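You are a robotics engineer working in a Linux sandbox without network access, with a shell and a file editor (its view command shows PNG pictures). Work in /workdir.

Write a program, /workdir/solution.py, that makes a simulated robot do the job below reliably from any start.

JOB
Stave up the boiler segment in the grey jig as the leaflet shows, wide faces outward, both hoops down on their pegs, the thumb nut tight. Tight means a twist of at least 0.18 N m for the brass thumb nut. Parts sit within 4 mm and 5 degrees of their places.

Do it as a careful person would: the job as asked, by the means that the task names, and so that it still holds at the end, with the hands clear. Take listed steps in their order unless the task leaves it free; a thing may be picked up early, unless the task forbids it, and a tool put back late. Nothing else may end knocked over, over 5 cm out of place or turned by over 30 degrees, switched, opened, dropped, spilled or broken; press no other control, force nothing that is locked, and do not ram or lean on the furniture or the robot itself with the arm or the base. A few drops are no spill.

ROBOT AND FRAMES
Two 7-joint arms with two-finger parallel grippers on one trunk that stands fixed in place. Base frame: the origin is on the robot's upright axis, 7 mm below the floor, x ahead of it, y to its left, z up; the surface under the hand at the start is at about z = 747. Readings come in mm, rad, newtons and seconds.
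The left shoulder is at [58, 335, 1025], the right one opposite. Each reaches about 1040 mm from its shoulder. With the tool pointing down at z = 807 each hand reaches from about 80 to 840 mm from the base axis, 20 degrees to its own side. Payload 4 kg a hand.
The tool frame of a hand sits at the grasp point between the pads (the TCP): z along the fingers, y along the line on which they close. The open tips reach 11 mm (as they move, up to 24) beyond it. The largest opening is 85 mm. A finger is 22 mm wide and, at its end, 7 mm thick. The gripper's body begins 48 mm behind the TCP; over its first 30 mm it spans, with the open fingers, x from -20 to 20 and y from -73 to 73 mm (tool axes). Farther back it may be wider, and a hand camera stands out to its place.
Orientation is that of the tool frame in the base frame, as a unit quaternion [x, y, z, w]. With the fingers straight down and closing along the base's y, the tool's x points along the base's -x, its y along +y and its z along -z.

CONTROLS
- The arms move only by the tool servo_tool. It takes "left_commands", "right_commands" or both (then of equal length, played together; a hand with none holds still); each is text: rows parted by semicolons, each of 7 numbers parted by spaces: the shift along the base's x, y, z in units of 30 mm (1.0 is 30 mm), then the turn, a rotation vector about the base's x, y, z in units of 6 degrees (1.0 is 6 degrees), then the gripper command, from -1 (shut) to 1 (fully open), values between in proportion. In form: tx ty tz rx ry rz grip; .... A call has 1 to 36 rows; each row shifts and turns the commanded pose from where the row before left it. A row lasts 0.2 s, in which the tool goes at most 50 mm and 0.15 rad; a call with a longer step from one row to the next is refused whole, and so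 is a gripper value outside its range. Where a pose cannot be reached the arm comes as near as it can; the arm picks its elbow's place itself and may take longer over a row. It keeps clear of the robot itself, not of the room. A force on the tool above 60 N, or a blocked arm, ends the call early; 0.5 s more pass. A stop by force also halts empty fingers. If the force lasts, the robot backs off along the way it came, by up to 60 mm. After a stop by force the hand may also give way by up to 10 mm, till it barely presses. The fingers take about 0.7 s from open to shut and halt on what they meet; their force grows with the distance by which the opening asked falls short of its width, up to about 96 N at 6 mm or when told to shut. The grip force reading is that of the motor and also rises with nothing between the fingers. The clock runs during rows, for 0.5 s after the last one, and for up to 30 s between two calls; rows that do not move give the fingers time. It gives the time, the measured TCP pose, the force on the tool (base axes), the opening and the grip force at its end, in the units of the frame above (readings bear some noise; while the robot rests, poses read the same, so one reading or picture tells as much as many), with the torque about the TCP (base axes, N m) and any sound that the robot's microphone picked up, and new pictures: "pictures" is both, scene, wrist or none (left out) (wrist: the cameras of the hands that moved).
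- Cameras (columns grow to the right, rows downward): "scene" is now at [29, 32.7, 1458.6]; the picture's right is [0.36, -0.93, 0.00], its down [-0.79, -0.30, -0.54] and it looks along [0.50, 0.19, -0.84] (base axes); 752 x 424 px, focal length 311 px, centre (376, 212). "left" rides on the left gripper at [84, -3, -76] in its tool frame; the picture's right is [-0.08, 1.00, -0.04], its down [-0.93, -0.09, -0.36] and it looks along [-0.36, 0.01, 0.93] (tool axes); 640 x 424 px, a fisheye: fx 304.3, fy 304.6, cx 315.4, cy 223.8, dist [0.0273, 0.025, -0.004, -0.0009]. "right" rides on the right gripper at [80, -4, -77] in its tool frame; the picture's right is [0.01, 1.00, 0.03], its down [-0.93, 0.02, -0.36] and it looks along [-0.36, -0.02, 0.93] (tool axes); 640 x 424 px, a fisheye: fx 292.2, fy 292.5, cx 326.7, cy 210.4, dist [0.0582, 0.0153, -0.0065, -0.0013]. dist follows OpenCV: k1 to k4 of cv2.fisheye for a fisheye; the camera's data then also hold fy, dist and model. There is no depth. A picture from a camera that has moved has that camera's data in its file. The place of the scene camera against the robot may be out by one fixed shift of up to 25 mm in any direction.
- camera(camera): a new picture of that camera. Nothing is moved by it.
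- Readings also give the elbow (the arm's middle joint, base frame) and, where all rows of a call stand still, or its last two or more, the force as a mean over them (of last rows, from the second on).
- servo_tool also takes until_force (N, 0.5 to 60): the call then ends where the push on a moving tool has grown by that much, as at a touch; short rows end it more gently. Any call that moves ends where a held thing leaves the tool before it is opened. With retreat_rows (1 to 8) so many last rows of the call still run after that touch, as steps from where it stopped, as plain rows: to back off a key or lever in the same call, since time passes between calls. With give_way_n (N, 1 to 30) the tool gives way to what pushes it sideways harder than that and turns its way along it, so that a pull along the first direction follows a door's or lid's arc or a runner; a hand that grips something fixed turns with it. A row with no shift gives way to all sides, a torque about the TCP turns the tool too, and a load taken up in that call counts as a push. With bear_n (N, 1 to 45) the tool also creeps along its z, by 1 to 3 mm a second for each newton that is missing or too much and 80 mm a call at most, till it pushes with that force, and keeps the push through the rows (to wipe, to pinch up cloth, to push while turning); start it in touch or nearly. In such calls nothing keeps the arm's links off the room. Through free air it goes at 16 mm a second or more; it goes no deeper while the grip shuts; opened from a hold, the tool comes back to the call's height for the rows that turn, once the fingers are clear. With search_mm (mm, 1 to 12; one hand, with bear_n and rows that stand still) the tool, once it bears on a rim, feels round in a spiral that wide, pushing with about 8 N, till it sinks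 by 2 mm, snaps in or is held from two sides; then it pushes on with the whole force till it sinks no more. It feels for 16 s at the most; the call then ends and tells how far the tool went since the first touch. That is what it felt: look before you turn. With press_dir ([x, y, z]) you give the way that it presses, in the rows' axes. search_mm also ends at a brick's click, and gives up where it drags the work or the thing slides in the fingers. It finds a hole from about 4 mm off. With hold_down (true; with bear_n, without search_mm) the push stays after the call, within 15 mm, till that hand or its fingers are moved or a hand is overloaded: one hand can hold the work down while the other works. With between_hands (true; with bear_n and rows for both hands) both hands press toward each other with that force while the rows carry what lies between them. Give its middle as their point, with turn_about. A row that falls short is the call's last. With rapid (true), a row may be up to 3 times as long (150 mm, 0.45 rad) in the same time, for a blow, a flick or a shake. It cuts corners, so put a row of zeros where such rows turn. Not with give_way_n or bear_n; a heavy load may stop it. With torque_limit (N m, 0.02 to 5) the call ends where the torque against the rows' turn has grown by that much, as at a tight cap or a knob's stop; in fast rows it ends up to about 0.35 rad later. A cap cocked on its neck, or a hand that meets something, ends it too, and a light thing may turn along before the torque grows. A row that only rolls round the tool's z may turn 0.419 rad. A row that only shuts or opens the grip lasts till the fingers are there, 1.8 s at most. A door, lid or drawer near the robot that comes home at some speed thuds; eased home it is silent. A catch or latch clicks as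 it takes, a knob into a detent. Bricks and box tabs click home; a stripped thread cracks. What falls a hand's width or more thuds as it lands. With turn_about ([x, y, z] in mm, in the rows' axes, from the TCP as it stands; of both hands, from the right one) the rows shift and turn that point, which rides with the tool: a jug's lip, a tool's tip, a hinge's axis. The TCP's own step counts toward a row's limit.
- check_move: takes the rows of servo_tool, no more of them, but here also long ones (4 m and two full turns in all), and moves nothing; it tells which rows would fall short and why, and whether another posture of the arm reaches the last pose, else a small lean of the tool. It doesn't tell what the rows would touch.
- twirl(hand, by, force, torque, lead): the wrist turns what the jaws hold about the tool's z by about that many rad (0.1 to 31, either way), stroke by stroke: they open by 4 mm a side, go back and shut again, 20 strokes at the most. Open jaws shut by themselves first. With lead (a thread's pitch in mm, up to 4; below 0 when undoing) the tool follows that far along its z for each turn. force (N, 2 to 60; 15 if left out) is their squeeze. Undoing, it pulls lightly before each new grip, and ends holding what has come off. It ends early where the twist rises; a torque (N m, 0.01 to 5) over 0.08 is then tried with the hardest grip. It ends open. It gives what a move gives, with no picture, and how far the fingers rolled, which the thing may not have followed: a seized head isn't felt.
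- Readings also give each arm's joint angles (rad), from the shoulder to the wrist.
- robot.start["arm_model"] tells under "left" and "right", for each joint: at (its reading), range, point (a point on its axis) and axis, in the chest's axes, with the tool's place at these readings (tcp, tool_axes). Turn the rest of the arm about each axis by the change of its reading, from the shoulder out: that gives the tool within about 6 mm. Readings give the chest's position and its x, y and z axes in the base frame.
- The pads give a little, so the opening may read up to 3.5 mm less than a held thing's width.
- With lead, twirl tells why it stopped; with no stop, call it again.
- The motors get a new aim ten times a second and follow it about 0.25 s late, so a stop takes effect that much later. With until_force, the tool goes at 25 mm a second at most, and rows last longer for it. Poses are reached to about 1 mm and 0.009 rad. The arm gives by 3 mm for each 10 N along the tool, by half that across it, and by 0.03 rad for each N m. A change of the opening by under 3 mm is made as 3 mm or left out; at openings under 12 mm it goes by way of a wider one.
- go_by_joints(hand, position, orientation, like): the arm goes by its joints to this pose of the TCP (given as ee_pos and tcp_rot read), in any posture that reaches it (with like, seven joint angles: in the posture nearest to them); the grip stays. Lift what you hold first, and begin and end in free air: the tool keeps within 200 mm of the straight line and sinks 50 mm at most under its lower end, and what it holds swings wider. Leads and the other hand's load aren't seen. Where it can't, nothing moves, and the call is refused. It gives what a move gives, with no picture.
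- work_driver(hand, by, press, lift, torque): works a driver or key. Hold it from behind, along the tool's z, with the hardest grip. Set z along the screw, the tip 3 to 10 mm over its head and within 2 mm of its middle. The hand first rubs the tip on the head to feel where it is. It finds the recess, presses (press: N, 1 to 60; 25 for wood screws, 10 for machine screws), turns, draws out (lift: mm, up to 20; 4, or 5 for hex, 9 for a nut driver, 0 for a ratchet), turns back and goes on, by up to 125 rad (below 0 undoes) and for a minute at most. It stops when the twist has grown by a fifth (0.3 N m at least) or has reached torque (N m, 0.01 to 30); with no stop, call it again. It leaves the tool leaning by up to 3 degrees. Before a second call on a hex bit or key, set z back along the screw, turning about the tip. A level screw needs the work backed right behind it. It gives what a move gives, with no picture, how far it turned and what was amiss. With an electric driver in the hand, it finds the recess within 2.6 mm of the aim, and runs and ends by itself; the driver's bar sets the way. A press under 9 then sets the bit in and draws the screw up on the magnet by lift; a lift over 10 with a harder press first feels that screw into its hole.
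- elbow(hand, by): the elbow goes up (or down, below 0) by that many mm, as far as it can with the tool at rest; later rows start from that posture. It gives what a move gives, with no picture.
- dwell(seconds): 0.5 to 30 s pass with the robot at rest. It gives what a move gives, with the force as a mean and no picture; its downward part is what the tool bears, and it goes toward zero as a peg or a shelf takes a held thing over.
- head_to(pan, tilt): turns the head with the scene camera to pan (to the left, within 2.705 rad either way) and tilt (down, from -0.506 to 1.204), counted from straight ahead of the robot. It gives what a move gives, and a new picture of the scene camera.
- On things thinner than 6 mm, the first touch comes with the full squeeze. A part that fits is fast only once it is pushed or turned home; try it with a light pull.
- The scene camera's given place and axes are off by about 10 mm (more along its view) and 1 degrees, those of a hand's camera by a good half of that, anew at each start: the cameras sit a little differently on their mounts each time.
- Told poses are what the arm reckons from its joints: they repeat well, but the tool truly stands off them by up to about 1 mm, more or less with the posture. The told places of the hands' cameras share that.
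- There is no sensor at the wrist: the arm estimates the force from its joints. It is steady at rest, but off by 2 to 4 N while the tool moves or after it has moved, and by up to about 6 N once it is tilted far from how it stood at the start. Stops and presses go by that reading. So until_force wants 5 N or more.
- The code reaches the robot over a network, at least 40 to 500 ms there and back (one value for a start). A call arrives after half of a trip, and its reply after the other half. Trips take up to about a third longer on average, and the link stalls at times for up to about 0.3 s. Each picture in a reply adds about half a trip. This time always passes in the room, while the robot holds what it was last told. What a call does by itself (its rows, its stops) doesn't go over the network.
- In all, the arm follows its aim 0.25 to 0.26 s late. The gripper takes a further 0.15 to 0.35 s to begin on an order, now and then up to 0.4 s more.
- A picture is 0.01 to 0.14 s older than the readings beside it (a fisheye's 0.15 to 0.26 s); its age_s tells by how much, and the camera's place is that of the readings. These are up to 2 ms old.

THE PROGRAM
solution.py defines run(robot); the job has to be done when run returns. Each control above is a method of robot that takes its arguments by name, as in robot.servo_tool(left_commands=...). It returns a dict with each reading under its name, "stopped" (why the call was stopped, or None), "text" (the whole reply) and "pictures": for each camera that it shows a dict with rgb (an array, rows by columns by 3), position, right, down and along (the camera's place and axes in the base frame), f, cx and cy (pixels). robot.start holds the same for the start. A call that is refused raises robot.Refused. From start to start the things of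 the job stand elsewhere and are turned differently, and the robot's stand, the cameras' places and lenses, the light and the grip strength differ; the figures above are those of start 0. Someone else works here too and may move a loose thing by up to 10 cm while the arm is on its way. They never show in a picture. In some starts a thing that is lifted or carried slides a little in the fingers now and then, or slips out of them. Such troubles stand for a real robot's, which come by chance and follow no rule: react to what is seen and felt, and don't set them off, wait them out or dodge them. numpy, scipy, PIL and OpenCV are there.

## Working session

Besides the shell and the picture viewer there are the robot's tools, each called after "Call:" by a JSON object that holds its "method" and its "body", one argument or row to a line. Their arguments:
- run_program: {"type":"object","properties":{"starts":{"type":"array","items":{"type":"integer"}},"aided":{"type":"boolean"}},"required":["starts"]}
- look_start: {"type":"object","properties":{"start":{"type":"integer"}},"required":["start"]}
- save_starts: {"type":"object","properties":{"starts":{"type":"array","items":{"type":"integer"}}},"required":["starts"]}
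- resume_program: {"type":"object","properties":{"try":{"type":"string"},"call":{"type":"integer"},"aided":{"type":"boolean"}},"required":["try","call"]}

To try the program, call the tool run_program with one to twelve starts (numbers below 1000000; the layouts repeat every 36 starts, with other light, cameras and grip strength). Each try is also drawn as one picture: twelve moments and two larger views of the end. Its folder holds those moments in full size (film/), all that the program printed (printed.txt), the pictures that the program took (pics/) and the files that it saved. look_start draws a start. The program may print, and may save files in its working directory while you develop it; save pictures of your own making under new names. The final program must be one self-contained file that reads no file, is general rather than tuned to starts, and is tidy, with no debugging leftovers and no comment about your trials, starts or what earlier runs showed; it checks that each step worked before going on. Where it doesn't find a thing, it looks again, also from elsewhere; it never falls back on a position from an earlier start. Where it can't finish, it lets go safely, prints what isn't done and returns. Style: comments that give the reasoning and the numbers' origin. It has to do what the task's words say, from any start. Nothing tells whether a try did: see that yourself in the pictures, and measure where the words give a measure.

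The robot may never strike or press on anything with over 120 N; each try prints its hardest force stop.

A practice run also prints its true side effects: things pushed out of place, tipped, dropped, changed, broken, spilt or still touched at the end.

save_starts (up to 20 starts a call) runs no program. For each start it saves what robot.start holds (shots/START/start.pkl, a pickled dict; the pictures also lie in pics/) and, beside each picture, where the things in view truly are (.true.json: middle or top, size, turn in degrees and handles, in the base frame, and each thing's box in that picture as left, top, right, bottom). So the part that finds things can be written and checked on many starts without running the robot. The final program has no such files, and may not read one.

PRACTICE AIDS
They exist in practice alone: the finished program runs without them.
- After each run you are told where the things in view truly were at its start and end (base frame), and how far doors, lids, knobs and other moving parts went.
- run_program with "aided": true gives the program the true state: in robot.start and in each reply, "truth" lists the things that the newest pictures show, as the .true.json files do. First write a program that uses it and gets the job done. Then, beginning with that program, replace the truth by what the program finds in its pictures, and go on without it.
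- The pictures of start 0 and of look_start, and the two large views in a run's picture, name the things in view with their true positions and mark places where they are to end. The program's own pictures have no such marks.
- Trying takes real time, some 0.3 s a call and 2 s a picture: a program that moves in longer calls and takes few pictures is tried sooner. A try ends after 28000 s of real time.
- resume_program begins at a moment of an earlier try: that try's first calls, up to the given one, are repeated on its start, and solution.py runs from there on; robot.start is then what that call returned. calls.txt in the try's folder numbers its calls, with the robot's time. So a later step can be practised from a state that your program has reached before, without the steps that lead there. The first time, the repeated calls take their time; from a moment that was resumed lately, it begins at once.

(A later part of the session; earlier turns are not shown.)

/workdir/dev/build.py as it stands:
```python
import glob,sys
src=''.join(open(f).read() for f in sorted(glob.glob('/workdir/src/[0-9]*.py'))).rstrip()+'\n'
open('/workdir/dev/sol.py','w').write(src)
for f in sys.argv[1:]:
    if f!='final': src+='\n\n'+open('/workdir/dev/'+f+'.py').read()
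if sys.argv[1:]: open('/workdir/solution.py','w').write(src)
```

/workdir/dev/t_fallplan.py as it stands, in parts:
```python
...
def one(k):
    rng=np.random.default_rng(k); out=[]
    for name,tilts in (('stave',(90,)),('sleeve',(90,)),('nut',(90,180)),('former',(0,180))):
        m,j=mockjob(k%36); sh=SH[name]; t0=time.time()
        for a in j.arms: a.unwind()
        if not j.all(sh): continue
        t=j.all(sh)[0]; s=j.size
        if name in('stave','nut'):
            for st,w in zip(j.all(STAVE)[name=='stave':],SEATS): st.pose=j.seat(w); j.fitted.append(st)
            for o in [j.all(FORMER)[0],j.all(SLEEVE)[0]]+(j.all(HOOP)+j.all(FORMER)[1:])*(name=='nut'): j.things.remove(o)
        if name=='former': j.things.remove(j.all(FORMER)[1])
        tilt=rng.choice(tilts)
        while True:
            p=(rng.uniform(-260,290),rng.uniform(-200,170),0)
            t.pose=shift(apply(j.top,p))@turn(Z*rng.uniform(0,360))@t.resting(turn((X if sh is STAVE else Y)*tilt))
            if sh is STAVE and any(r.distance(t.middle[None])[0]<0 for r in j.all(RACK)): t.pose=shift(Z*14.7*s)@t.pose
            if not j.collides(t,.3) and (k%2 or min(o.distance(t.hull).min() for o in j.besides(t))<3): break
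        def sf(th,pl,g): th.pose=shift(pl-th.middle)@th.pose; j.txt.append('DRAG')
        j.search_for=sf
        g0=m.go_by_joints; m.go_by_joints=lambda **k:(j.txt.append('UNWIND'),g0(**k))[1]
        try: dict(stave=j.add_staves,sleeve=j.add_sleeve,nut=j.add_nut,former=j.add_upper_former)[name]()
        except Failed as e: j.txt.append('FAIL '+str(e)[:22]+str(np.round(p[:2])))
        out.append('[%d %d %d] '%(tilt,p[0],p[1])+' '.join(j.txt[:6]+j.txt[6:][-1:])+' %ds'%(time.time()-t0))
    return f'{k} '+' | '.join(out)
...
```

```bash
cd /workdir/dev; grep FAIL /tmp/fall.txt; sed "s/j.txt.append('DRAG')/print(apply(inverse(j.top),pl).round(), (inverse(j.top)@th.pose)[:2,2], [(o.shape.name,apply(inverse(j.top),o.middle)[:2].round()) for o in j.things if o.shape in (HOOP,NUT,FORMER,STICK) and norm(o.middle-pl)<160], norm(pl[:2]).round())/; s/,('nut',(90,180)),('former',(0,180))/,/" t_fallplan.py > /tmp/t.py; python3 - "[9]" < /tmp/t.py
```

```text
9 [90 167 64] stL2*(10) stL45*(4) stL0 4s | [90 -256 107] DRAG DRAG DRAG DRAG DRAG DRAG FAIL no hand can get at a s[-257.  107.] 99s | [90 147 -96] thL30*(7) thL0 0s | [180 283 164] foL30*(12) foL50 10s
9 [90 167 64] stL2*(10) stL45*(4) stL0 3s | [90 -256 107] FAIL no hand can get at a s[-257.  107.] 62s
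[-216.   89.    9.] [-0.71  0.71] [('hoop', array([-127.,  125.]))] 820.0
[-189.   53.    6.] [-0.71  0.71] [('hoop', array([-127.,  125.]))] 778.0
[-145.   57.    3.] [-0.71  0.71] [('hoop', array([-127.,  125.]))] 743.0
[-110.   29.    0.] [-0.71  0.71] [('hoop', array([-127.,  125.]))] 699.0
[-145.   57.   -3.] [-0.71  0.71] [('hoop', array([-127.,  125.]))] 743.0
[-110.   29.   -6.] [-0.71  0.71] [('hoop', array([-127.,  125.]))] 699.0
[-145.   57.   -9.] [-0.71  0.71] [('hoop', array([-127.,  125.]))] 743.0
[-110.   29.  -12.] [-0.71  0.71] [('hoop', array([-127.,  125.]))] 699.0
[-145.   57.  -15.] [-0.71  0.71] [('hoop', array([-127.,  125.]))] 743.0
[-103.   39.  -18.] [-0.71  0.71] [('hoop', array([-127.,  125.]))] 699.0
```

```bash
cd /workdir/dev && python3 build.py hooks && python3 lint.py
```

```text
unused local edges eye
undefined set()
self? set()
```

Call:
{"method": "run_program", "body": {
  "starts": [110,115,132,78,73,75,77,81,82,85,87,103]
}}

```text
start 110: the program ran to its end; ended at 987 s after 423 calls; force stops 0; side effects: none; picture: runs/033_start110/film.png
truly, at the start (base frame, mm): bossed former middle [674.0, 245.0, 745.0], turned 102.0 degrees; bossed former middle [336.0, -66.0, 745.0], turned 107.0 degrees; long spacer sleeve middle [650.0, -114.0, 759.0], turned -124.0 degrees; bevelled stave middle [757.0, 176.0, 781.0], turned -142.0 degrees; bevelled stave middle [729.0, 154.0, 781.0], turned -142.0 degrees; bevelled stave middle [701.0, 132.0, 781.0], turned -142.0 degrees; bevelled stave middle [784.0, 142.0, 781.0], turned -142.0 degrees; bevelled stave middle [756.0, 120.0, 781.0], turned -142.0 degrees; bevelled stave middle [728.0, 98.0, 781.0], turned -142.0 degrees; bevelled stave middle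 [477.0, -44.0, 781.0], turned -142.0 degrees; bevelled stave middle [450.0, -66.0, 781.0], turned -142.0 degrees; bevelled stave middle [422.0, -88.0, 781.0], turned -142.0 degrees; bevelled stave middle [504.0, -78.0, 781.0], turned -142.0 degrees; bevelled stave middle [476.0, -100.0, 781.0], turned -142.0 degrees; bevelled stave middle [448.0, -122.0, 781.0], turned -142.0 degrees; clamping hoop middle [799.0, 22.0, 739.0], turned 130.0 degrees
truly, at the end (base frame, mm): bossed former middle [609.0, 20.0, 837.0], turned 137.0 degrees; bevelled stave middle [625.0, 59.0, 791.0], turned 159.0 degrees; bevelled stave middle [642.0, 46.0, 791.0], turned 129.0 degrees; bevelled stave middle [583.0, 53.0, 791.0], turned -142.0 degrees; bevelled stave middle [649.0, 5.0, 791.0], turned 70.0 degrees; bevelled stave middle [603.0, 62.0, 791.0], turned -172.0 degrees; bevelled stave middle [651.0, 27.0, 791.0], turned 99.0 degrees; bevelled stave middle [637.0, -13.0, 791.0], turned 41.0 degrees; bevelled stave middle [569.0, 35.0, 791.0], turned -112.0 degrees; bevelled stave middle [575.0, -7.0, 791.0], turned -52.0 degrees; bevelled stave middle [567.0, 13.0, 791.0], turned -82.0 degrees; bevelled stave middle [616.0, -23.0, 791.0], turned 9.0 degrees; bevelled stave middle [593.0, -20.0, 791.0], turned -21.0 degrees; clamping hoop middle [609.0, 19.0, 810.0], turned -141.0 degrees; clamping hoop middle [609.0, 19.0, 783.0], turned 128.0 degrees; brass thumb nut middle [609.0, 19.0, 859.0], turned -113.0 degrees

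start 115: the program ran to its end; ended at 1208 s after 461 calls; force stops 0; side effects: none; picture: runs/033_start115/film.png
truly, at the start (base frame, mm): bossed former middle [576.0, 235.0, 755.0], turned 130.0 degrees; bossed former middle [370.0, -37.0, 755.0], turned 112.0 degrees; long spacer sleeve middle [701.0, -103.0, 769.0], turned -112.0 degrees; bevelled stave middle [737.0, 218.0, 792.0], turned -128.0 degrees; bevelled stave middle [715.0, 190.0, 792.0], turned -128.0 degrees; bevelled stave middle [693.0, 163.0, 792.0], turned -128.0 degrees; bevelled stave middle [770.0, 191.0, 792.0], turned -128.0 degrees; bevelled stave middle [748.0, 164.0, 792.0], turned -128.0 degrees; bevelled stave middle [726.0, 136.0, 792.0], turned -128.0 degrees; bevelled stave middle [515.0, -61.0, 792.0], turned -128.0 degrees; bevelled stave middle [493.0, -88.0, 792.0], turned -128.0 degrees; bevelled stave middle [471.0, -116.0, 792.0], turned -128.0 degrees; bevelled stave middle [549.0, -88.0, 792.0], turned -128.0 degrees; bevelled stave middle [527.0, -115.0, 792.0], turned -128.0 degrees; bevelled stave middle [505.0, -143.0, 792.0], turned -128.0 degrees; clamping hoop middle [835.0, 132.0, 750.0], turned -108.0 degrees
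truly, at the end (base frame, mm): bossed former middle [629.0, 32.0, 847.0], turned 146.0 degrees; bevelled stave middle [613.0, 71.0, 801.0], turned -157.0 degrees; bevelled stave middle [635.0, 74.0, 801.0], turned 171.0 degrees; bevelled stave middle [595.0, 58.0, 801.0], turned -128.0 degrees; bevelled stave middle [671.0, 25.0, 801.0], turned 82.0 degrees; bevelled stave middle [668.0, 48.0, 801.0], turned 112.0 degrees; bevelled stave middle [655.0, 65.0, 801.0], turned 141.0 degrees; bevelled stave middle [662.0, 5.0, 801.0], turned 52.0 degrees; bevelled stave middle [623.0, -10.0, 802.0], turned -12.0 degrees; bevelled stave middle [589.0, 16.0, 801.0], turned -68.0 degrees; bevelled stave middle [587.0, 38.0, 801.0], turned -98.0 degrees; bevelled stave middle [645.0, -8.0, 801.0], turned 22.0 degrees; bevelled stave middle [602.0, -2.0, 801.0], turned -39.0 degrees; clamping hoop middle [628.0, 32.0, 820.0], turned -127.0 degrees; clamping hoop middle [628.0, 32.0, 793.0], turned 142.0 degrees; brass thumb nut middle [629.0, 31.0, 869.0], turned 99.0 degrees

start 132: the program ran to its end; ended at 1054 s after 434 calls; force stops 0; side effects: none; picture: runs/033_start132/film.png
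truly, at the start (base frame, mm): bossed former middle [614.0, 292.0, 762.0], turned -43.0 degrees; bossed former middle [426.0, 9.0, 762.0], turned -175.0 degrees; long spacer sleeve middle [749.0, 1.0, 775.0], turned -58.0 degrees; bevelled stave middle [762.0, 283.0, 798.0], turned -129.0 degrees; bevelled stave middle [740.0, 256.0, 798.0], turned -129.0 degrees; bevelled stave middle [718.0, 228.0, 798.0], turned -129.0 degrees; bevelled stave middle [795.0, 256.0, 798.0], turned -129.0 degrees; bevelled stave middle [773.0, 229.0, 798.0], turned -129.0 degrees; bevelled stave middle [751.0, 201.0, 798.0], turned -129.0 degrees; bevelled stave middle [539.0, 6.0, 798.0], turned -129.0 degrees; bevelled stave middle [517.0, -22.0, 798.0], turned -129.0 degrees; bevelled stave middle [495.0, -49.0, 798.0], turned -129.0 degrees; bevelled stave middle [572.0, -21.0, 798.0], turned -129.0 degrees; bevelled stave middle [550.0, -49.0, 798.0], turned -129.0 degrees; bevelled stave middle [528.0, -76.0, 798.0], turned -129.0 degrees; clamping hoop middle [854.0, 189.0, 756.0], turned -128.0 degrees
truly, at the end (base frame, mm): bossed former middle [653.0, 97.0, 854.0], turned -147.0 degrees; bevelled stave middle [638.0, 137.0, 808.0], turned -158.0 degrees; bevelled stave middle [680.0, 131.0, 808.0], turned 141.0 degrees; bevelled stave middle [620.0, 124.0, 808.0], turned -129.0 degrees; bevelled stave middle [695.0, 91.0, 808.0], turned 81.0 degrees; bevelled stave middle [660.0, 139.0, 808.0], turned 171.0 degrees; bevelled stave middle [692.0, 113.0, 808.0], turned 111.0 degrees; bevelled stave middle [669.0, 58.0, 808.0], turned 21.0 degrees; bevelled stave middle [613.0, 82.0, 808.0], turned -69.0 degrees; bevelled stave middle [627.0, 64.0, 808.0], turned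 -38.0 degrees; bevelled stave middle [647.0, 56.0, 808.0], turned -9.0 degrees; bevelled stave middle [686.0, 71.0, 808.0], turned 51.0 degrees; bevelled stave middle [611.0, 104.0, 808.0], turned -99.0 degrees; clamping hoop middle [652.0, 97.0, 799.0], turned 141.0 degrees; clamping hoop middle [653.0, 98.0, 827.0], turned -129.0 degrees; brass thumb nut middle [653.0, 97.0, 875.0], turned 28.0 degrees

start 78: the program ran to its end; ended at 1143 s after 486 calls; force stops 0; side effects: none; picture: runs/033_start78/film.png
truly, at the start (base frame, mm): bossed former middle [562.0, 157.0, 757.0], turned 10.0 degrees; bossed former middle [314.0, -104.0, 757.0], turned -26.0 degrees; long spacer sleeve middle [412.0, 37.0, 771.0], turned -66.0 degrees; bevelled stave middle [668.0, 125.0, 794.0], turned -134.0 degrees; bevelled stave middle [643.0, 99.0, 794.0], turned -134.0 degrees; bevelled stave middle [618.0, 73.0, 794.0], turned -134.0 degrees; bevelled stave middle [700.0, 95.0, 794.0], turned -134.0 degrees; bevelled stave middle [675.0, 69.0, 794.0], turned -134.0 degrees; bevelled stave middle [650.0, 43.0, 794.0], turned -134.0 degrees; bevelled stave middle [422.0, -132.0, 794.0], turned -134.0 degrees; bevelled stave middle [397.0, -158.0, 794.0], turned -134.0 degrees; bevelled stave middle [372.0, -184.0, 794.0], turned -134.0 degrees; bevelled stave middle [454.0, -163.0, 794.0], turned -134.0 degrees; bevelled stave middle [429.0, -189.0, 794.0], turned -134.0 degrees; bevelled stave middle [404.0, -215.0, 794.0], turned -134.0 degrees; clamping hoop middle [753.0, -3.0, 751.0], turned -104.0 degrees
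truly, at the end (base frame, mm): bossed former middle [544.0, -52.0, 851.0], turned 0.0 degrees; bevelled stave middle [555.0, -10.0, 804.0], turned 165.0 degrees; bevelled stave middle [512.0, -22.0, 804.0], turned 46.0 degrees; bevelled stave middle [533.0, -10.0, 804.0], turned -165.0 degrees; bevelled stave middle [585.0, -62.0, 804.0], turned 76.0 degrees; bevelled stave middle [585.0, -40.0, 804.0], turned 106.0 degrees; bevelled stave middle [574.0, -21.0, 804.0], turned 136.0 degrees; bevelled stave middle [575.0, -82.0, 804.0], turned 46.0 degrees; bevelled stave middle [501.0, -41.0, 804.0], turned -104.0 degrees; bevelled stave middle [502.0, -63.0, 804.0], turned -71.0 degrees; bevelled stave middle [514.0, -83.0, 804.0], turned -44.0 degrees; bevelled stave middle [556.0, -93.0, 804.0], turned 16.0 degrees; bevelled stave middle [533.0, -94.0, 804.0], turned -14.0 degrees; clamping hoop middle [543.0, -52.0, 823.0], turned -134.0 degrees; clamping hoop middle [543.0, -52.0, 795.0], turned 136.0 degrees; brass thumb nut middle [543.0, -52.0, 873.0], turned 118.0 degrees

start 73: the program ran to its end; ended at 1058 s after 425 calls; force stops 0; side effects: none; picture: runs/033_start73/film.png
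truly, at the start (base frame, mm): bossed former middle [615.0, 297.0, 760.0], turned 9.0 degrees; bossed former middle [383.0, 17.0, 760.0], turned -125.0 degrees; long spacer sleeve middle [500.0, 190.0, 773.0], turned 23.0 degrees; bevelled stave middle [691.0, 234.0, 795.0], turned -130.0 degrees; bevelled stave middle [669.0, 208.0, 795.0], turned -130.0 degrees; bevelled stave middle [647.0, 182.0, 795.0], turned -130.0 degrees; bevelled stave middle [723.0, 207.0, 795.0], turned -130.0 degrees; bevelled stave middle [701.0, 181.0, 795.0], turned -130.0 degrees; bevelled stave middle [679.0, 155.0, 795.0], turned -130.0 degrees; bevelled stave middle [461.0, -38.0, 795.0], turned -130.0 degrees; bevelled stave middle [439.0, -64.0, 795.0], turned -130.0 degrees; bevelled stave middle [417.0, -90.0, 795.0], turned -130.0 degrees; bevelled stave middle [493.0, -65.0, 795.0], turned -130.0 degrees; bevelled stave middle [471.0, -91.0, 795.0], turned -130.0 degrees; bevelled stave middle [449.0, -117.0, 795.0], turned -130.0 degrees; clamping hoop middle [750.0, 110.0, 754.0], turned 76.0 degrees
truly, at the end (base frame, mm): bossed former middle [577.0, 52.0, 849.0], turned -100.0 degrees; bevelled stave middle [616.0, 66.0, 805.0], turned 110.0 degrees; bevelled stave middle [547.0, 79.0, 805.0], turned -130.0 degrees; bevelled stave middle [564.0, 91.0, 805.0], turned -160.0 degrees; bevelled stave middle [618.0, 45.0, 805.0], turned 80.0 degrees; bevelled stave middle [604.0, 84.0, 805.0], turned 140.0 degrees; bevelled stave middle [585.0, 93.0, 805.0], turned 170.0 degrees; bevelled stave middle [610.0, 26.0, 805.0], turned 50.0 degrees; bevelled stave middle [551.0, 21.0, 805.0], turned -40.0 degrees; bevelled stave middle [539.0, 38.0, 805.0], turned -70.0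 degrees; bevelled stave middle [537.0, 60.0, 805.0], turned -101.0 degrees; bevelled stave middle [592.0, 13.0, 805.0], turned 20.0 degrees; bevelled stave middle [571.0, 11.0, 805.0], turned -10.0 degrees; clamping hoop middle [578.0, 52.0, 823.0], turned 50.0 degrees; clamping hoop middle [578.0, 52.0, 797.0], turned 140.0 degrees; brass thumb nut middle [578.0, 52.0, 870.0], turned -55.0 degrees

start 75: the program ran to its end; ended at 1289 s after 488 calls; force stops 0; side effects: none; picture: runs/033_start75/film.png
truly, at the start (base frame, mm): bossed former middle [362.0, 188.0, 754.0], turned -53.0 degrees; bossed former middle [347.0, -143.0, 754.0], turned 135.0 degrees; long spacer sleeve middle [391.0, 11.0, 767.0], turned -138.0 degrees; bevelled stave middle [490.0, 207.0, 789.0], turned -94.0 degrees; bevelled stave middle [488.0, 173.0, 789.0], turned -94.0 degrees; bevelled stave middle [485.0, 139.0, 789.0], turned -94.0 degrees; bevelled stave middle [531.0, 204.0, 789.0], turned -94.0 degrees; bevelled stave middle [529.0, 170.0, 789.0], turned -94.0 degrees; bevelled stave middle [527.0, 136.0, 789.0], turned -94.0 degrees; bevelled stave middle [467.0, -148.0, 789.0], turned -94.0 degrees; bevelled stave middle [465.0, -182.0, 789.0], turned -94.0 degrees; bevelled stave middle [462.0, -216.0, 789.0], turned -94.0 degrees; bevelled stave middle [508.0, -151.0, 789.0], turned -94.0 degrees; bevelled stave middle [506.0, -185.0, 789.0], turned -94.0 degrees; bevelled stave middle [504.0, -219.0, 789.0], turned -94.0 degrees; clamping hoop middle [603.0, 179.0, 748.0], turned -86.0 degrees
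truly, at the end (base frame, mm): bossed former middle [507.0, -6.0, 843.0], turned -45.0 degrees; bevelled stave middle [473.0, 16.0, 798.0], turned -123.0 degrees; bevelled stave middle [509.0, 35.0, 798.0], turned 177.0 degrees; bevelled stave middle [466.0, -4.0, 798.0], turned -93.0 degrees; bevelled stave middle [488.0, 30.0, 799.0], turned -153.0 degrees; bevelled stave middle [541.0, -29.0, 798.0], turned 56.0 degrees; bevelled stave middle [526.0, -43.0, 798.0], turned 26.0 degrees; bevelled stave middle [529.0, 28.0, 798.0], turned 147.0 degrees; bevelled stave middle [544.0, 11.0, 798.0], turned 117.0 degrees; bevelled stave middle [548.0, -9.0, 798.0], turned 86.0 degrees; bevelled stave middle [505.0, -47.0, 798.0], turned -3.0 degrees; bevelled stave middle [471.0, -26.0, 798.0], turned -63.0 degrees; bevelled stave middle [485.0, -41.0, 798.0], turned -33.0 degrees; clamping hoop middle [507.0, -7.0, 790.0], turned -4.0 degrees; clamping hoop middle [507.0, -7.0, 818.0], turned -93.0 degrees; brass thumb nut middle [507.0, -7.0, 864.0], turned -162.0 degrees

start 77: the program ran to its end; ended at 1076 s after 421 calls; force stops 0; side effects: none; picture: runs/033_start77/film.png
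truly, at the start (base frame, mm): bossed former middle [541.0, 229.0, 746.0], turned 99.0 degrees; bossed former middle [443.0, 144.0, 746.0], turned -6.0 degrees; long spacer sleeve middle [667.0, 295.0, 760.0], turned 12.0 degrees; bevelled stave middle [722.0, 225.0, 783.0], turned -139.0 degrees; bevelled stave middle [695.0, 202.0, 783.0], turned -139.0 degrees; bevelled stave middle [668.0, 178.0, 783.0], turned -139.0 degrees; bevelled stave middle [751.0, 192.0, 783.0], turned -139.0 degrees; bevelled stave middle [724.0, 169.0, 783.0], turned -139.0 degrees; bevelled stave middle [697.0, 145.0, 783.0], turned -139.0 degrees; bevelled stave middle [455.0, -9.0, 783.0], turned -139.0 degrees; bevelled stave middle [428.0, -33.0, 783.0], turned -139.0 degrees; bevelled stave middle [401.0, -57.0, 783.0], turned -139.0 degrees; bevelled stave middle [483.0, -42.0, 783.0], turned -139.0 degrees; bevelled stave middle [457.0, -66.0, 783.0], turned -139.0 degrees; bevelled stave middle [430.0, -90.0, 783.0], turned -139.0 degrees; clamping hoop middle [775.0, 56.0, 740.0], turned -137.0 degrees
truly, at the end (base frame, mm): bossed former middle [583.0, 61.0, 840.0], turned 21.0 degrees; bevelled stave middle [625.0, 69.0, 793.0], turned 101.0 degrees; bevelled stave middle [616.0, 89.0, 793.0], turned 131.0 degrees; bevelled stave middle [555.0, 93.0, 793.0], turned -140.0 degrees; bevelled stave middle [597.0, 101.0, 793.0], turned 162.0 degrees; bevelled stave middle [624.0, 47.0, 793.0], turned 70.0 degrees; bevelled stave middle [575.0, 103.0, 793.0], turned -169.0 degrees; bevelled stave middle [612.0, 28.0, 793.0], turned 41.0 degrees; bevelled stave middle [592.0, 18.0, 793.0], turned 12.0 degrees; bevelled stave middle [550.0, 32.0, 793.0], turned -48.0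 degrees; bevelled stave middle [540.0, 52.0, 793.0], turned -79.0 degrees; bevelled stave middle [569.0, 19.0, 793.0], turned -18.0 degrees; bevelled stave middle [542.0, 74.0, 793.0], turned -109.0 degrees; clamping hoop middle [583.0, 60.0, 812.0], turned -140.0 degrees; clamping hoop middle [583.0, 60.0, 785.0], turned -47.0 degrees; brass thumb nut middle [583.0, 60.0, 862.0], turned 7.0 degrees

start 81: the program ran to its end; ended at 1107 s after 421 calls; force stops 0; side effects: none; picture: runs/033_start81/film.png
truly, at the start (base frame, mm): bossed former middle [658.0, 216.0, 749.0], turned 144.0 degrees; bossed former middle [353.0, -59.0, 749.0], turned -36.0 degrees; long spacer sleeve middle [712.0, 255.0, 763.0], turned 100.0 degrees; bevelled stave middle [739.0, 157.0, 785.0], turned -141.0 degrees; bevelled stave middle [712.0, 135.0, 785.0], turned -141.0 degrees; bevelled stave middle [685.0, 113.0, 785.0], turned -141.0 degrees; bevelled stave middle [765.0, 124.0, 785.0], turned -141.0 degrees; bevelled stave middle [739.0, 103.0, 785.0], turned -141.0 degrees; bevelled stave middle [712.0, 81.0, 785.0], turned -141.0 degrees; bevelled stave middle [463.0, -68.0, 785.0], turned -141.0 degrees; bevelled stave middle [436.0, -90.0, 785.0], turned -141.0 degrees; bevelled stave middle [410.0, -112.0, 785.0], turned -141.0 degrees; bevelled stave middle [490.0, -101.0, 785.0], turned -141.0 degrees; bevelled stave middle [463.0, -123.0, 785.0], turned -141.0 degrees; bevelled stave middle [436.0, -144.0, 785.0], turned -141.0 degrees; clamping hoop middle [771.0, -18.0, 744.0], turned 60.0 degrees
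truly, at the end (base frame, mm): bossed former middle [593.0, -1.0, 839.0], turned 2.0 degrees; bevelled stave middle [634.0, 7.0, 795.0], turned 100.0 degrees; bevelled stave middle [626.0, 26.0, 794.0], turned 130.0 degrees; bevelled stave middle [568.0, 31.0, 794.0], turned -141.0 degrees; bevelled stave middle [633.0, -16.0, 794.0], turned 69.0 degrees; bevelled stave middle [587.0, 40.0, 794.0], turned -171.0 degrees; bevelled stave middle [608.0, 38.0, 794.0], turned 160.0 degrees; bevelled stave middle [621.0, -33.0, 794.0], turned 39.0 degrees; bevelled stave middle [553.0, -8.0, 794.0], turned -80.0 degrees; bevelled stave middle [562.0, -28.0, 794.0], turned -50.0 degrees; bevelled stave middle [579.0, -40.0, 794.0], turned -21.0 degrees; bevelled stave middle [600.0, -42.0, 794.0], turned 9.0 degrees; bevelled stave middle [555.0, 14.0, 794.0], turned -111.0 degrees; clamping hoop middle [594.0, -1.0, 812.0], turned 40.0 degrees; clamping hoop middle [594.0, -1.0, 786.0], turned -51.0 degrees; brass thumb nut middle [594.0, -1.0, 861.0], turned -100.0 degrees

start 82: the program ran to its end; ended at 1100 s after 437 calls; force stops 0; side effects: none; picture: runs/033_start82/film.png
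truly, at the start (base frame, mm): bossed former middle [642.0, 302.0, 743.0], turned 55.0 degrees; bossed former middle [389.0, -12.0, 743.0], turned 48.0 degrees; long spacer sleeve middle [577.0, 169.0, 756.0], turned 175.0 degrees; bevelled stave middle [718.0, 220.0, 778.0], turned -135.0 degrees; bevelled stave middle [694.0, 196.0, 778.0], turned -135.0 degrees; bevelled stave middle [669.0, 171.0, 778.0], turned -135.0 degrees; bevelled stave middle [748.0, 190.0, 778.0], turned -135.0 degrees; bevelled stave middle [724.0, 166.0, 778.0], turned -135.0 degrees; bevelled stave middle [699.0, 141.0, 778.0], turned -135.0 degrees; bevelled stave middle [466.0, -31.0, 778.0], turned -135.0 degrees; bevelled stave middle [442.0, -56.0, 778.0], turned -135.0 degrees; bevelled stave middle [417.0, -80.0, 778.0], turned -135.0 degrees; bevelled stave middle [496.0, -61.0, 778.0], turned -135.0 degrees; bevelled stave middle [472.0, -86.0, 778.0], turned -135.0 degrees; bevelled stave middle [447.0, -110.0, 778.0], turned -135.0 degrees; clamping hoop middle [783.0, 95.0, 737.0], turned -119.0 degrees
truly, at the end (base frame, mm): bossed former middle [590.0, 48.0, 833.0], turned 82.0 degrees; bevelled stave middle [619.0, 77.0, 788.0], turned 135.0 degrees; bevelled stave middle [630.0, 37.0, 788.0], turned 75.0 degrees; bevelled stave middle [560.0, 78.0, 788.0], turned -135.0 degrees; bevelled stave middle [601.0, 88.0, 788.0], turned 164.0 degrees; bevelled stave middle [579.0, 88.0, 788.0], turned -165.0 degrees; bevelled stave middle [630.0, 59.0, 788.0], turned 105.0 degrees; bevelled stave middle [620.0, 18.0, 788.0], turned 45.0 degrees; bevelled stave middle [560.0, 18.0, 788.0], turned -45.0 degrees; bevelled stave middle [549.0, 38.0, 788.0], turned -75.0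 degrees; bevelled stave middle [579.0, 7.0, 788.0], turned -15.0 degrees; bevelled stave middle [600.0, 7.0, 788.0], turned 15.0 degrees; bevelled stave middle [549.0, 59.0, 788.0], turned -105.0 degrees; clamping hoop middle [589.0, 48.0, 807.0], turned -135.0 degrees; clamping hoop middle [590.0, 48.0, 780.0], turned 135.0 degrees; brass thumb nut middle [590.0, 48.0, 855.0], turned 49.0 degrees

start 85: the program ran to its end; ended at 1124 s after 447 calls; force stops 0; side effects: none; picture: runs/033_start85/film.png
truly, at the start (base frame, mm): bossed former middle [658.0, 191.0, 755.0], turned -145.0 degrees; bossed former middle [394.0, -25.0, 755.0], turned 172.0 degrees; long spacer sleeve middle [709.0, -156.0, 768.0], turned 143.0 degrees; bevelled stave middle [704.0, 121.0, 789.0], turned -136.0 degrees; bevelled stave middle [679.0, 98.0, 789.0], turned -136.0 degrees; bevelled stave middle [655.0, 75.0, 789.0], turned -136.0 degrees; bevelled stave middle [732.0, 91.0, 789.0], turned -136.0 degrees; bevelled stave middle [708.0, 68.0, 789.0], turned -136.0 degrees; bevelled stave middle [684.0, 45.0, 789.0], turned -136.0 degrees; bevelled stave middle [447.0, -125.0, 789.0], turned -136.0 degrees; bevelled stave middle [422.0, -149.0, 789.0], turned -136.0 degrees; bevelled stave middle [398.0, -172.0, 789.0], turned -136.0 degrees; bevelled stave middle [475.0, -155.0, 789.0], turned -136.0 degrees; bevelled stave middle [451.0, -178.0, 789.0], turned -136.0 degrees; bevelled stave middle [427.0, -201.0, 789.0], turned -136.0 degrees; clamping hoop middle [791.0, -23.0, 749.0], turned -128.0 degrees
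truly, at the end (base frame, mm): bossed former middle [573.0, -47.0, 843.0], turned -156.0 degrees; bevelled stave middle [563.0, -8.0, 799.0], turned -167.0 degrees; bevelled stave middle [584.0, -8.0, 799.0], turned 164.0 degrees; bevelled stave middle [544.0, -18.0, 799.0], turned -136.0 degrees; bevelled stave middle [611.0, -59.0, 799.0], turned 74.0 degrees; bevelled stave middle [612.0, -38.0, 799.0], turned 104.0 degrees; bevelled stave middle [602.0, -19.0, 799.0], turned 134.0 degrees; bevelled stave middle [600.0, -77.0, 799.0], turned 44.0 degrees; bevelled stave middle [533.0, -57.0, 799.0], turned -76.0 degrees; bevelled stave middle [543.0, -76.0, 799.0], turned -46.0 degrees; bevelled stave middle [561.0, -87.0, 799.0], turned -16.0 degrees; bevelled stave middle [582.0, -87.0, 799.0], turned 14.0 degrees; bevelled stave middle [533.0, -36.0, 799.0], turned -107.0 degrees; clamping hoop middle [572.0, -47.0, 816.0], turned -136.0 degrees; clamping hoop middle [573.0, -47.0, 791.0], turned 134.0 degrees; brass thumb nut middle [572.0, -47.0, 863.0], turned 153.0 degrees

start 87: the program ran to its end; ended at 1289 s after 460 calls; force stops 0; side effects: none; picture: runs/033_start87/film.png
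truly, at the start (base frame, mm): bossed former middle [591.0, 166.0, 747.0], turned 13.0 degrees; bossed former middle [364.0, -31.0, 747.0], turned -167.0 degrees; long spacer sleeve middle [507.0, 94.0, 761.0], turned 39.0 degrees; bevelled stave middle [725.0, 135.0, 782.0], turned -139.0 degrees; bevelled stave middle [699.0, 112.0, 782.0], turned -139.0 degrees; bevelled stave middle [674.0, 90.0, 782.0], turned -139.0 degrees; bevelled stave middle [752.0, 103.0, 782.0], turned -139.0 degrees; bevelled stave middle [727.0, 81.0, 782.0], turned -139.0 degrees; bevelled stave middle [701.0, 59.0, 782.0], turned -139.0 degrees; bevelled stave middle [456.0, -99.0, 782.0], turned -139.0 degrees; bevelled stave middle [431.0, -121.0, 782.0], turned -139.0 degrees; bevelled stave middle [405.0, -144.0, 782.0], turned -139.0 degrees; bevelled stave middle [484.0, -130.0, 782.0], turned -139.0 degrees; bevelled stave middle [458.0, -153.0, 782.0], turned -139.0 degrees; bevelled stave middle [432.0, -175.0, 782.0], turned -139.0 degrees; clamping hoop middle [795.0, 16.0, 742.0], turned -119.0 degrees
truly, at the end (base frame, mm): bossed former middle [586.0, -27.0, 836.0], turned -140.0 degrees; bevelled stave middle [599.0, 11.0, 792.0], turned 161.0 degrees; bevelled stave middle [577.0, 12.0, 792.0], turned -168.0 degrees; bevelled stave middle [559.0, 3.0, 792.0], turned -139.0 degrees; bevelled stave middle [624.0, -41.0, 792.0], turned 70.0 degrees; bevelled stave middle [625.0, -20.0, 792.0], turned 101.0 degrees; bevelled stave middle [616.0, 0.0, 792.0], turned 131.0 degrees; bevelled stave middle [612.0, -59.0, 792.0], turned 41.0 degrees; bevelled stave middle [545.0, -34.0, 792.0], turned -80.0 degrees; bevelled stave middle [554.0, -55.0, 792.0], turned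 -49.0 degrees; bevelled stave middle [546.0, -13.0, 792.0], turned -110.0 degrees; bevelled stave middle [593.0, -68.0, 792.0], turned 11.0 degrees; bevelled stave middle [572.0, -67.0, 792.0], turned -20.0 degrees; clamping hoop middle [585.0, -27.0, 783.0], turned -49.0 degrees; clamping hoop middle [585.0, -27.0, 810.0], turned -139.0 degrees; brass thumb nut middle [585.0, -28.0, 857.0], turned -18.0 degrees

start 103: the program ran to its end; ended at 1023 s after 428 calls; force stops 0; side effects: none; picture: runs/033_start103/film.png
truly, at the start (base frame, mm): bossed former middle [326.0, -13.0, 747.0], turned 111.0 degrees; bossed former middle [343.0, -170.0, 747.0], turned -105.0 degrees; long spacer sleeve middle [599.0, 12.0, 760.0], turned 0.0 degrees; bevelled stave middle [413.0, 227.0, 782.0], turned -86.0 degrees; bevelled stave middle [415.0, 193.0, 782.0], turned -86.0 degrees; bevelled stave middle [418.0, 158.0, 782.0], turned -86.0 degrees; bevelled stave middle [455.0, 230.0, 782.0], turned -86.0 degrees; bevelled stave middle [457.0, 196.0, 782.0], turned -86.0 degrees; bevelled stave middle [460.0, 161.0, 782.0], turned -86.0 degrees; bevelled stave middle [439.0, -128.0, 782.0], turned -86.0 degrees; bevelled stave middle [442.0, -162.0, 782.0], turned -86.0 degrees; bevelled stave middle [444.0, -197.0, 782.0], turned -86.0 degrees; bevelled stave middle [481.0, -125.0, 782.0], turned -86.0 degrees; bevelled stave middle [484.0, -159.0, 782.0], turned -86.0 degrees; bevelled stave middle [486.0, -194.0, 782.0], turned -86.0 degrees; clamping hoop middle [549.0, 197.0, 741.0], turned -96.0 degrees
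truly, at the end (base frame, mm): bossed former middle [459.0, 18.0, 837.0], turned -67.0 degrees; bevelled stave middle [456.0, 59.0, 792.0], turned -175.0 degrees; bevelled stave middle [425.0, -6.0, 792.0], turned -55.0 degrees; bevelled stave middle [418.0, 14.0, 792.0], turned -85.0 degrees; bevelled stave middle [477.0, 56.0, 792.0], turned 155.0 degrees; bevelled stave middle [498.0, 1.0, 792.0], turned 66.0 degrees; bevelled stave middle [422.0, 36.0, 792.0], turned -116.0 degrees; bevelled stave middle [494.0, 42.0, 792.0], turned 125.0 degrees; bevelled stave middle [501.0, 22.0, 792.0], turned 95.0 degrees; bevelled stave middle [484.0, -16.0, 792.0], turned 35.0 degrees; bevelled stave middle [441.0, -21.0, 792.0], turned -26.0 degrees; bevelled stave middle [436.0, 52.0, 792.0], turned -145.0 degrees; bevelled stave middle [463.0, -24.0, 792.0], turned 4.0 degrees; clamping hoop middle [460.0, 18.0, 811.0], turned -86.0 degrees; clamping hoop middle [460.0, 18.0, 783.0], turned 4.0 degrees; brass thumb nut middle [459.0, 18.0, 859.0], turned -92.0 degrees
```

```bash
cd /workdir/dev && ./sm 033 | cut -c1-230 | head -120
```

```text
== 033_start103 1023.1 s cpu 49.211 ring0.70 ring0.70 ring0.70
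#411 thumb l0 c0.79 h0.45 (put_nut touch) tw15.3 tw12.3 tw8.76! c0.82
== 033_start110 986.6 s cpu 50.344 ring0.70 ring0.57 ring0.57
== 033_start115 1208.2 s cpu 69.133 ring0.72 ring0.72 ring0.72
#365 hoop l30 RELAY(200,-135,0) c0.1
  LOST hoop [-206. 98. 7.]
#389 hoop l30 RELAY(200,-135,0) c0.84 h0.62 (set_down touch)
== 033_start132 1053.6 s cpu 52.741 ring0.46 ring0.72 ring0.72
#272 stave l6 c0.83 h t0.2 low(-0.3,0.1,0.8) c0.8
  I stave 0.0 > 0.72 [-0.1 -41.8 58.4] z [-0. -0.0 1. ] 
#417 thumb l0 c0.74 h0.43 (put_nut touch) tw14.3 tw12.5 tw12.5 tw2.09! c0.84
== 033_start73 1057.8 s cpu 50.077 ring0.68 ring0.66 ring0.66
#409 thumb l0 c0.82 h0.42 (put_nut touch) tw14.1 tw12.3 tw7.41! c0.75
== 033_start75 1288.9 s cpu 82.512 ring0.66 ring0.64 ring0.68 ring0.68
#82 stave l24 c0.97 (attempt SLIP)
  LOST stave [-143. 11. 67.]
  I stave 0.72 > 0.72 [-143.7 11. 47.2] z [0. -0.0 1. ] 
#305 stave l0 c0.52 h t-0.2 low(0.6,0.5,11.1) FEEL[-0.6, 0.1, -0.2] low(1.2,1.6,11.0) h t-0.1 low(0,-0,0.5) c0.8
  I stave 0.0 > 0.72 [0.2 -41.2 56.7] z [-0. -0.0 1. ] 
#351 forme l15 c0.69 h0.56 low(0,0.2,0.4) c0.76
  STRAIGHTEN 270 [-0. -4.9 87.2]
#384 hoop l10 c0.67 h0.56 low(0.6,-0.3,55.0) h0.49 z101 press(-0.4,2.2) z48
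#429 hoop r0 c0.51 h0.5 low(0.5,-0.2,29.7) h0.49 z104 press(2.1,2.9) z76
#472 thumb r0 c0.53 h0.4 (put_nut touch) tw15.1 tw12.5 tw8.30! c0.64
== 033_start77 1075.7 s cpu 49.225 ring0.72 ring0.70 ring0.70
== 033_start78 1143.1 s cpu 81.743 ring0.70 ring0.70 ring0.70 ring0.70
#252 stave l24 c0.96 h t14.1 low(0.2,0.1,0.6) c1.0
#271 stave l0 c0.84 (attempt SLIP)
  LOST stave [-178. -32. 130.]
  I stave 0.71 > 0.55 [-187.4 -84.8 10.3] z [0.0 -0.9 0.1] 
#301 stave l22 RELAY(-200,-135,0) c0.46 h
  I stave 0.0 > 0.48 [-199.9 -135.2 46.8] z [0. 0. 1.] 
#324 stave l0 c0.88 h t1.2 low(0,1.9,9.1) FEEL[-1.5, -0.5, 0.1] low(0.8,2,0.6) c0.67
#352 forme l0 c0.78 h0.57 low(0.5,0.5,0.5) c0.71
  STRAIGHTEN 300 [0. -3.1 92.3]
#428 hoop r10 c0.8 h0.6 low(0,-0.4,0.7) z79 press(2.4,1.3) z79
== 033_start81 1106.8 s cpu 48.221 ring0.70 ring0.72 ring0.72
#404 thumb r0 c0.85 h0.4 (put_nut touch) tw15.3 tw12.5 tw12.5 tw3.82! c0.77
== 033_start82 1100.1 s cpu 50.857 ring0.72 ring0.62 ring0.72 ring0.72
#47 sleev l0 c0.8 h0.46 low(-0.3,0.2,72.5) FEEL[-0.9, 0.6, -0.1] low(-0.6,-0.4,0.3) c0.74
#273 stave l0 c0.73 h t-0.1 low(-1,0.3,0.5) c0.78
  STRAIGHTEN 300 [0. -3.4 89. ]
#419 thumb l0 c0.74 h0.38 (put_nut touch) FEEL[-0.4, 0.7, -5.6] tw14.4 tw12.5 tw12.5 tw4.10! c0.76
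== 033_start85 1124.2 s cpu 68.235 ring0.70 ring0.68 ring0.68
#321 hoop r10 c0.01
  LOST hoop [179. 105. 7.]
#431 thumb r0 c0.79 h0.45 (put_nut touch) tw16.0 tw12.5 tw3.82! c0.93
== 033_start87 1289.0 s cpu 79.306 ring0.51 ring0.72 ring0.72 ring0.72
#61 stave l8 c0.74 h t-0.5 low(-0.7,0.1,9.5) FEEL[-0.8, -0.4, 0.0] low(-0.4,0.8,0.2) c0.83
#273 stave l0 c0.39
  LOST stave [-143. -31. 47.]
  I stave 0.69 > 0.66 [-143. -30.5 46.6] z [0.0 0. 1. ] 
#297 stave l0 c0.45 h t-0.3 low(-0.2,0.5,0.6) c0.66
  STRAIGHTEN 240 [-0. -3.3 87.1]
```

```bash
cd /workdir/dev && python3 build.py final && python3 lint.py /workdir/solution.py; wc /workdir/solution.py; grep -n -i -E "hook|debug|trial|start [0-9]|earlier|open\(|imwrite|\.save|pickle|truth|aided" /workdir/solution.py | head -40
```

```text
unused local edges eye
undefined set()
self? set()
  2086  13560 107847 /workdir/solution.py
```

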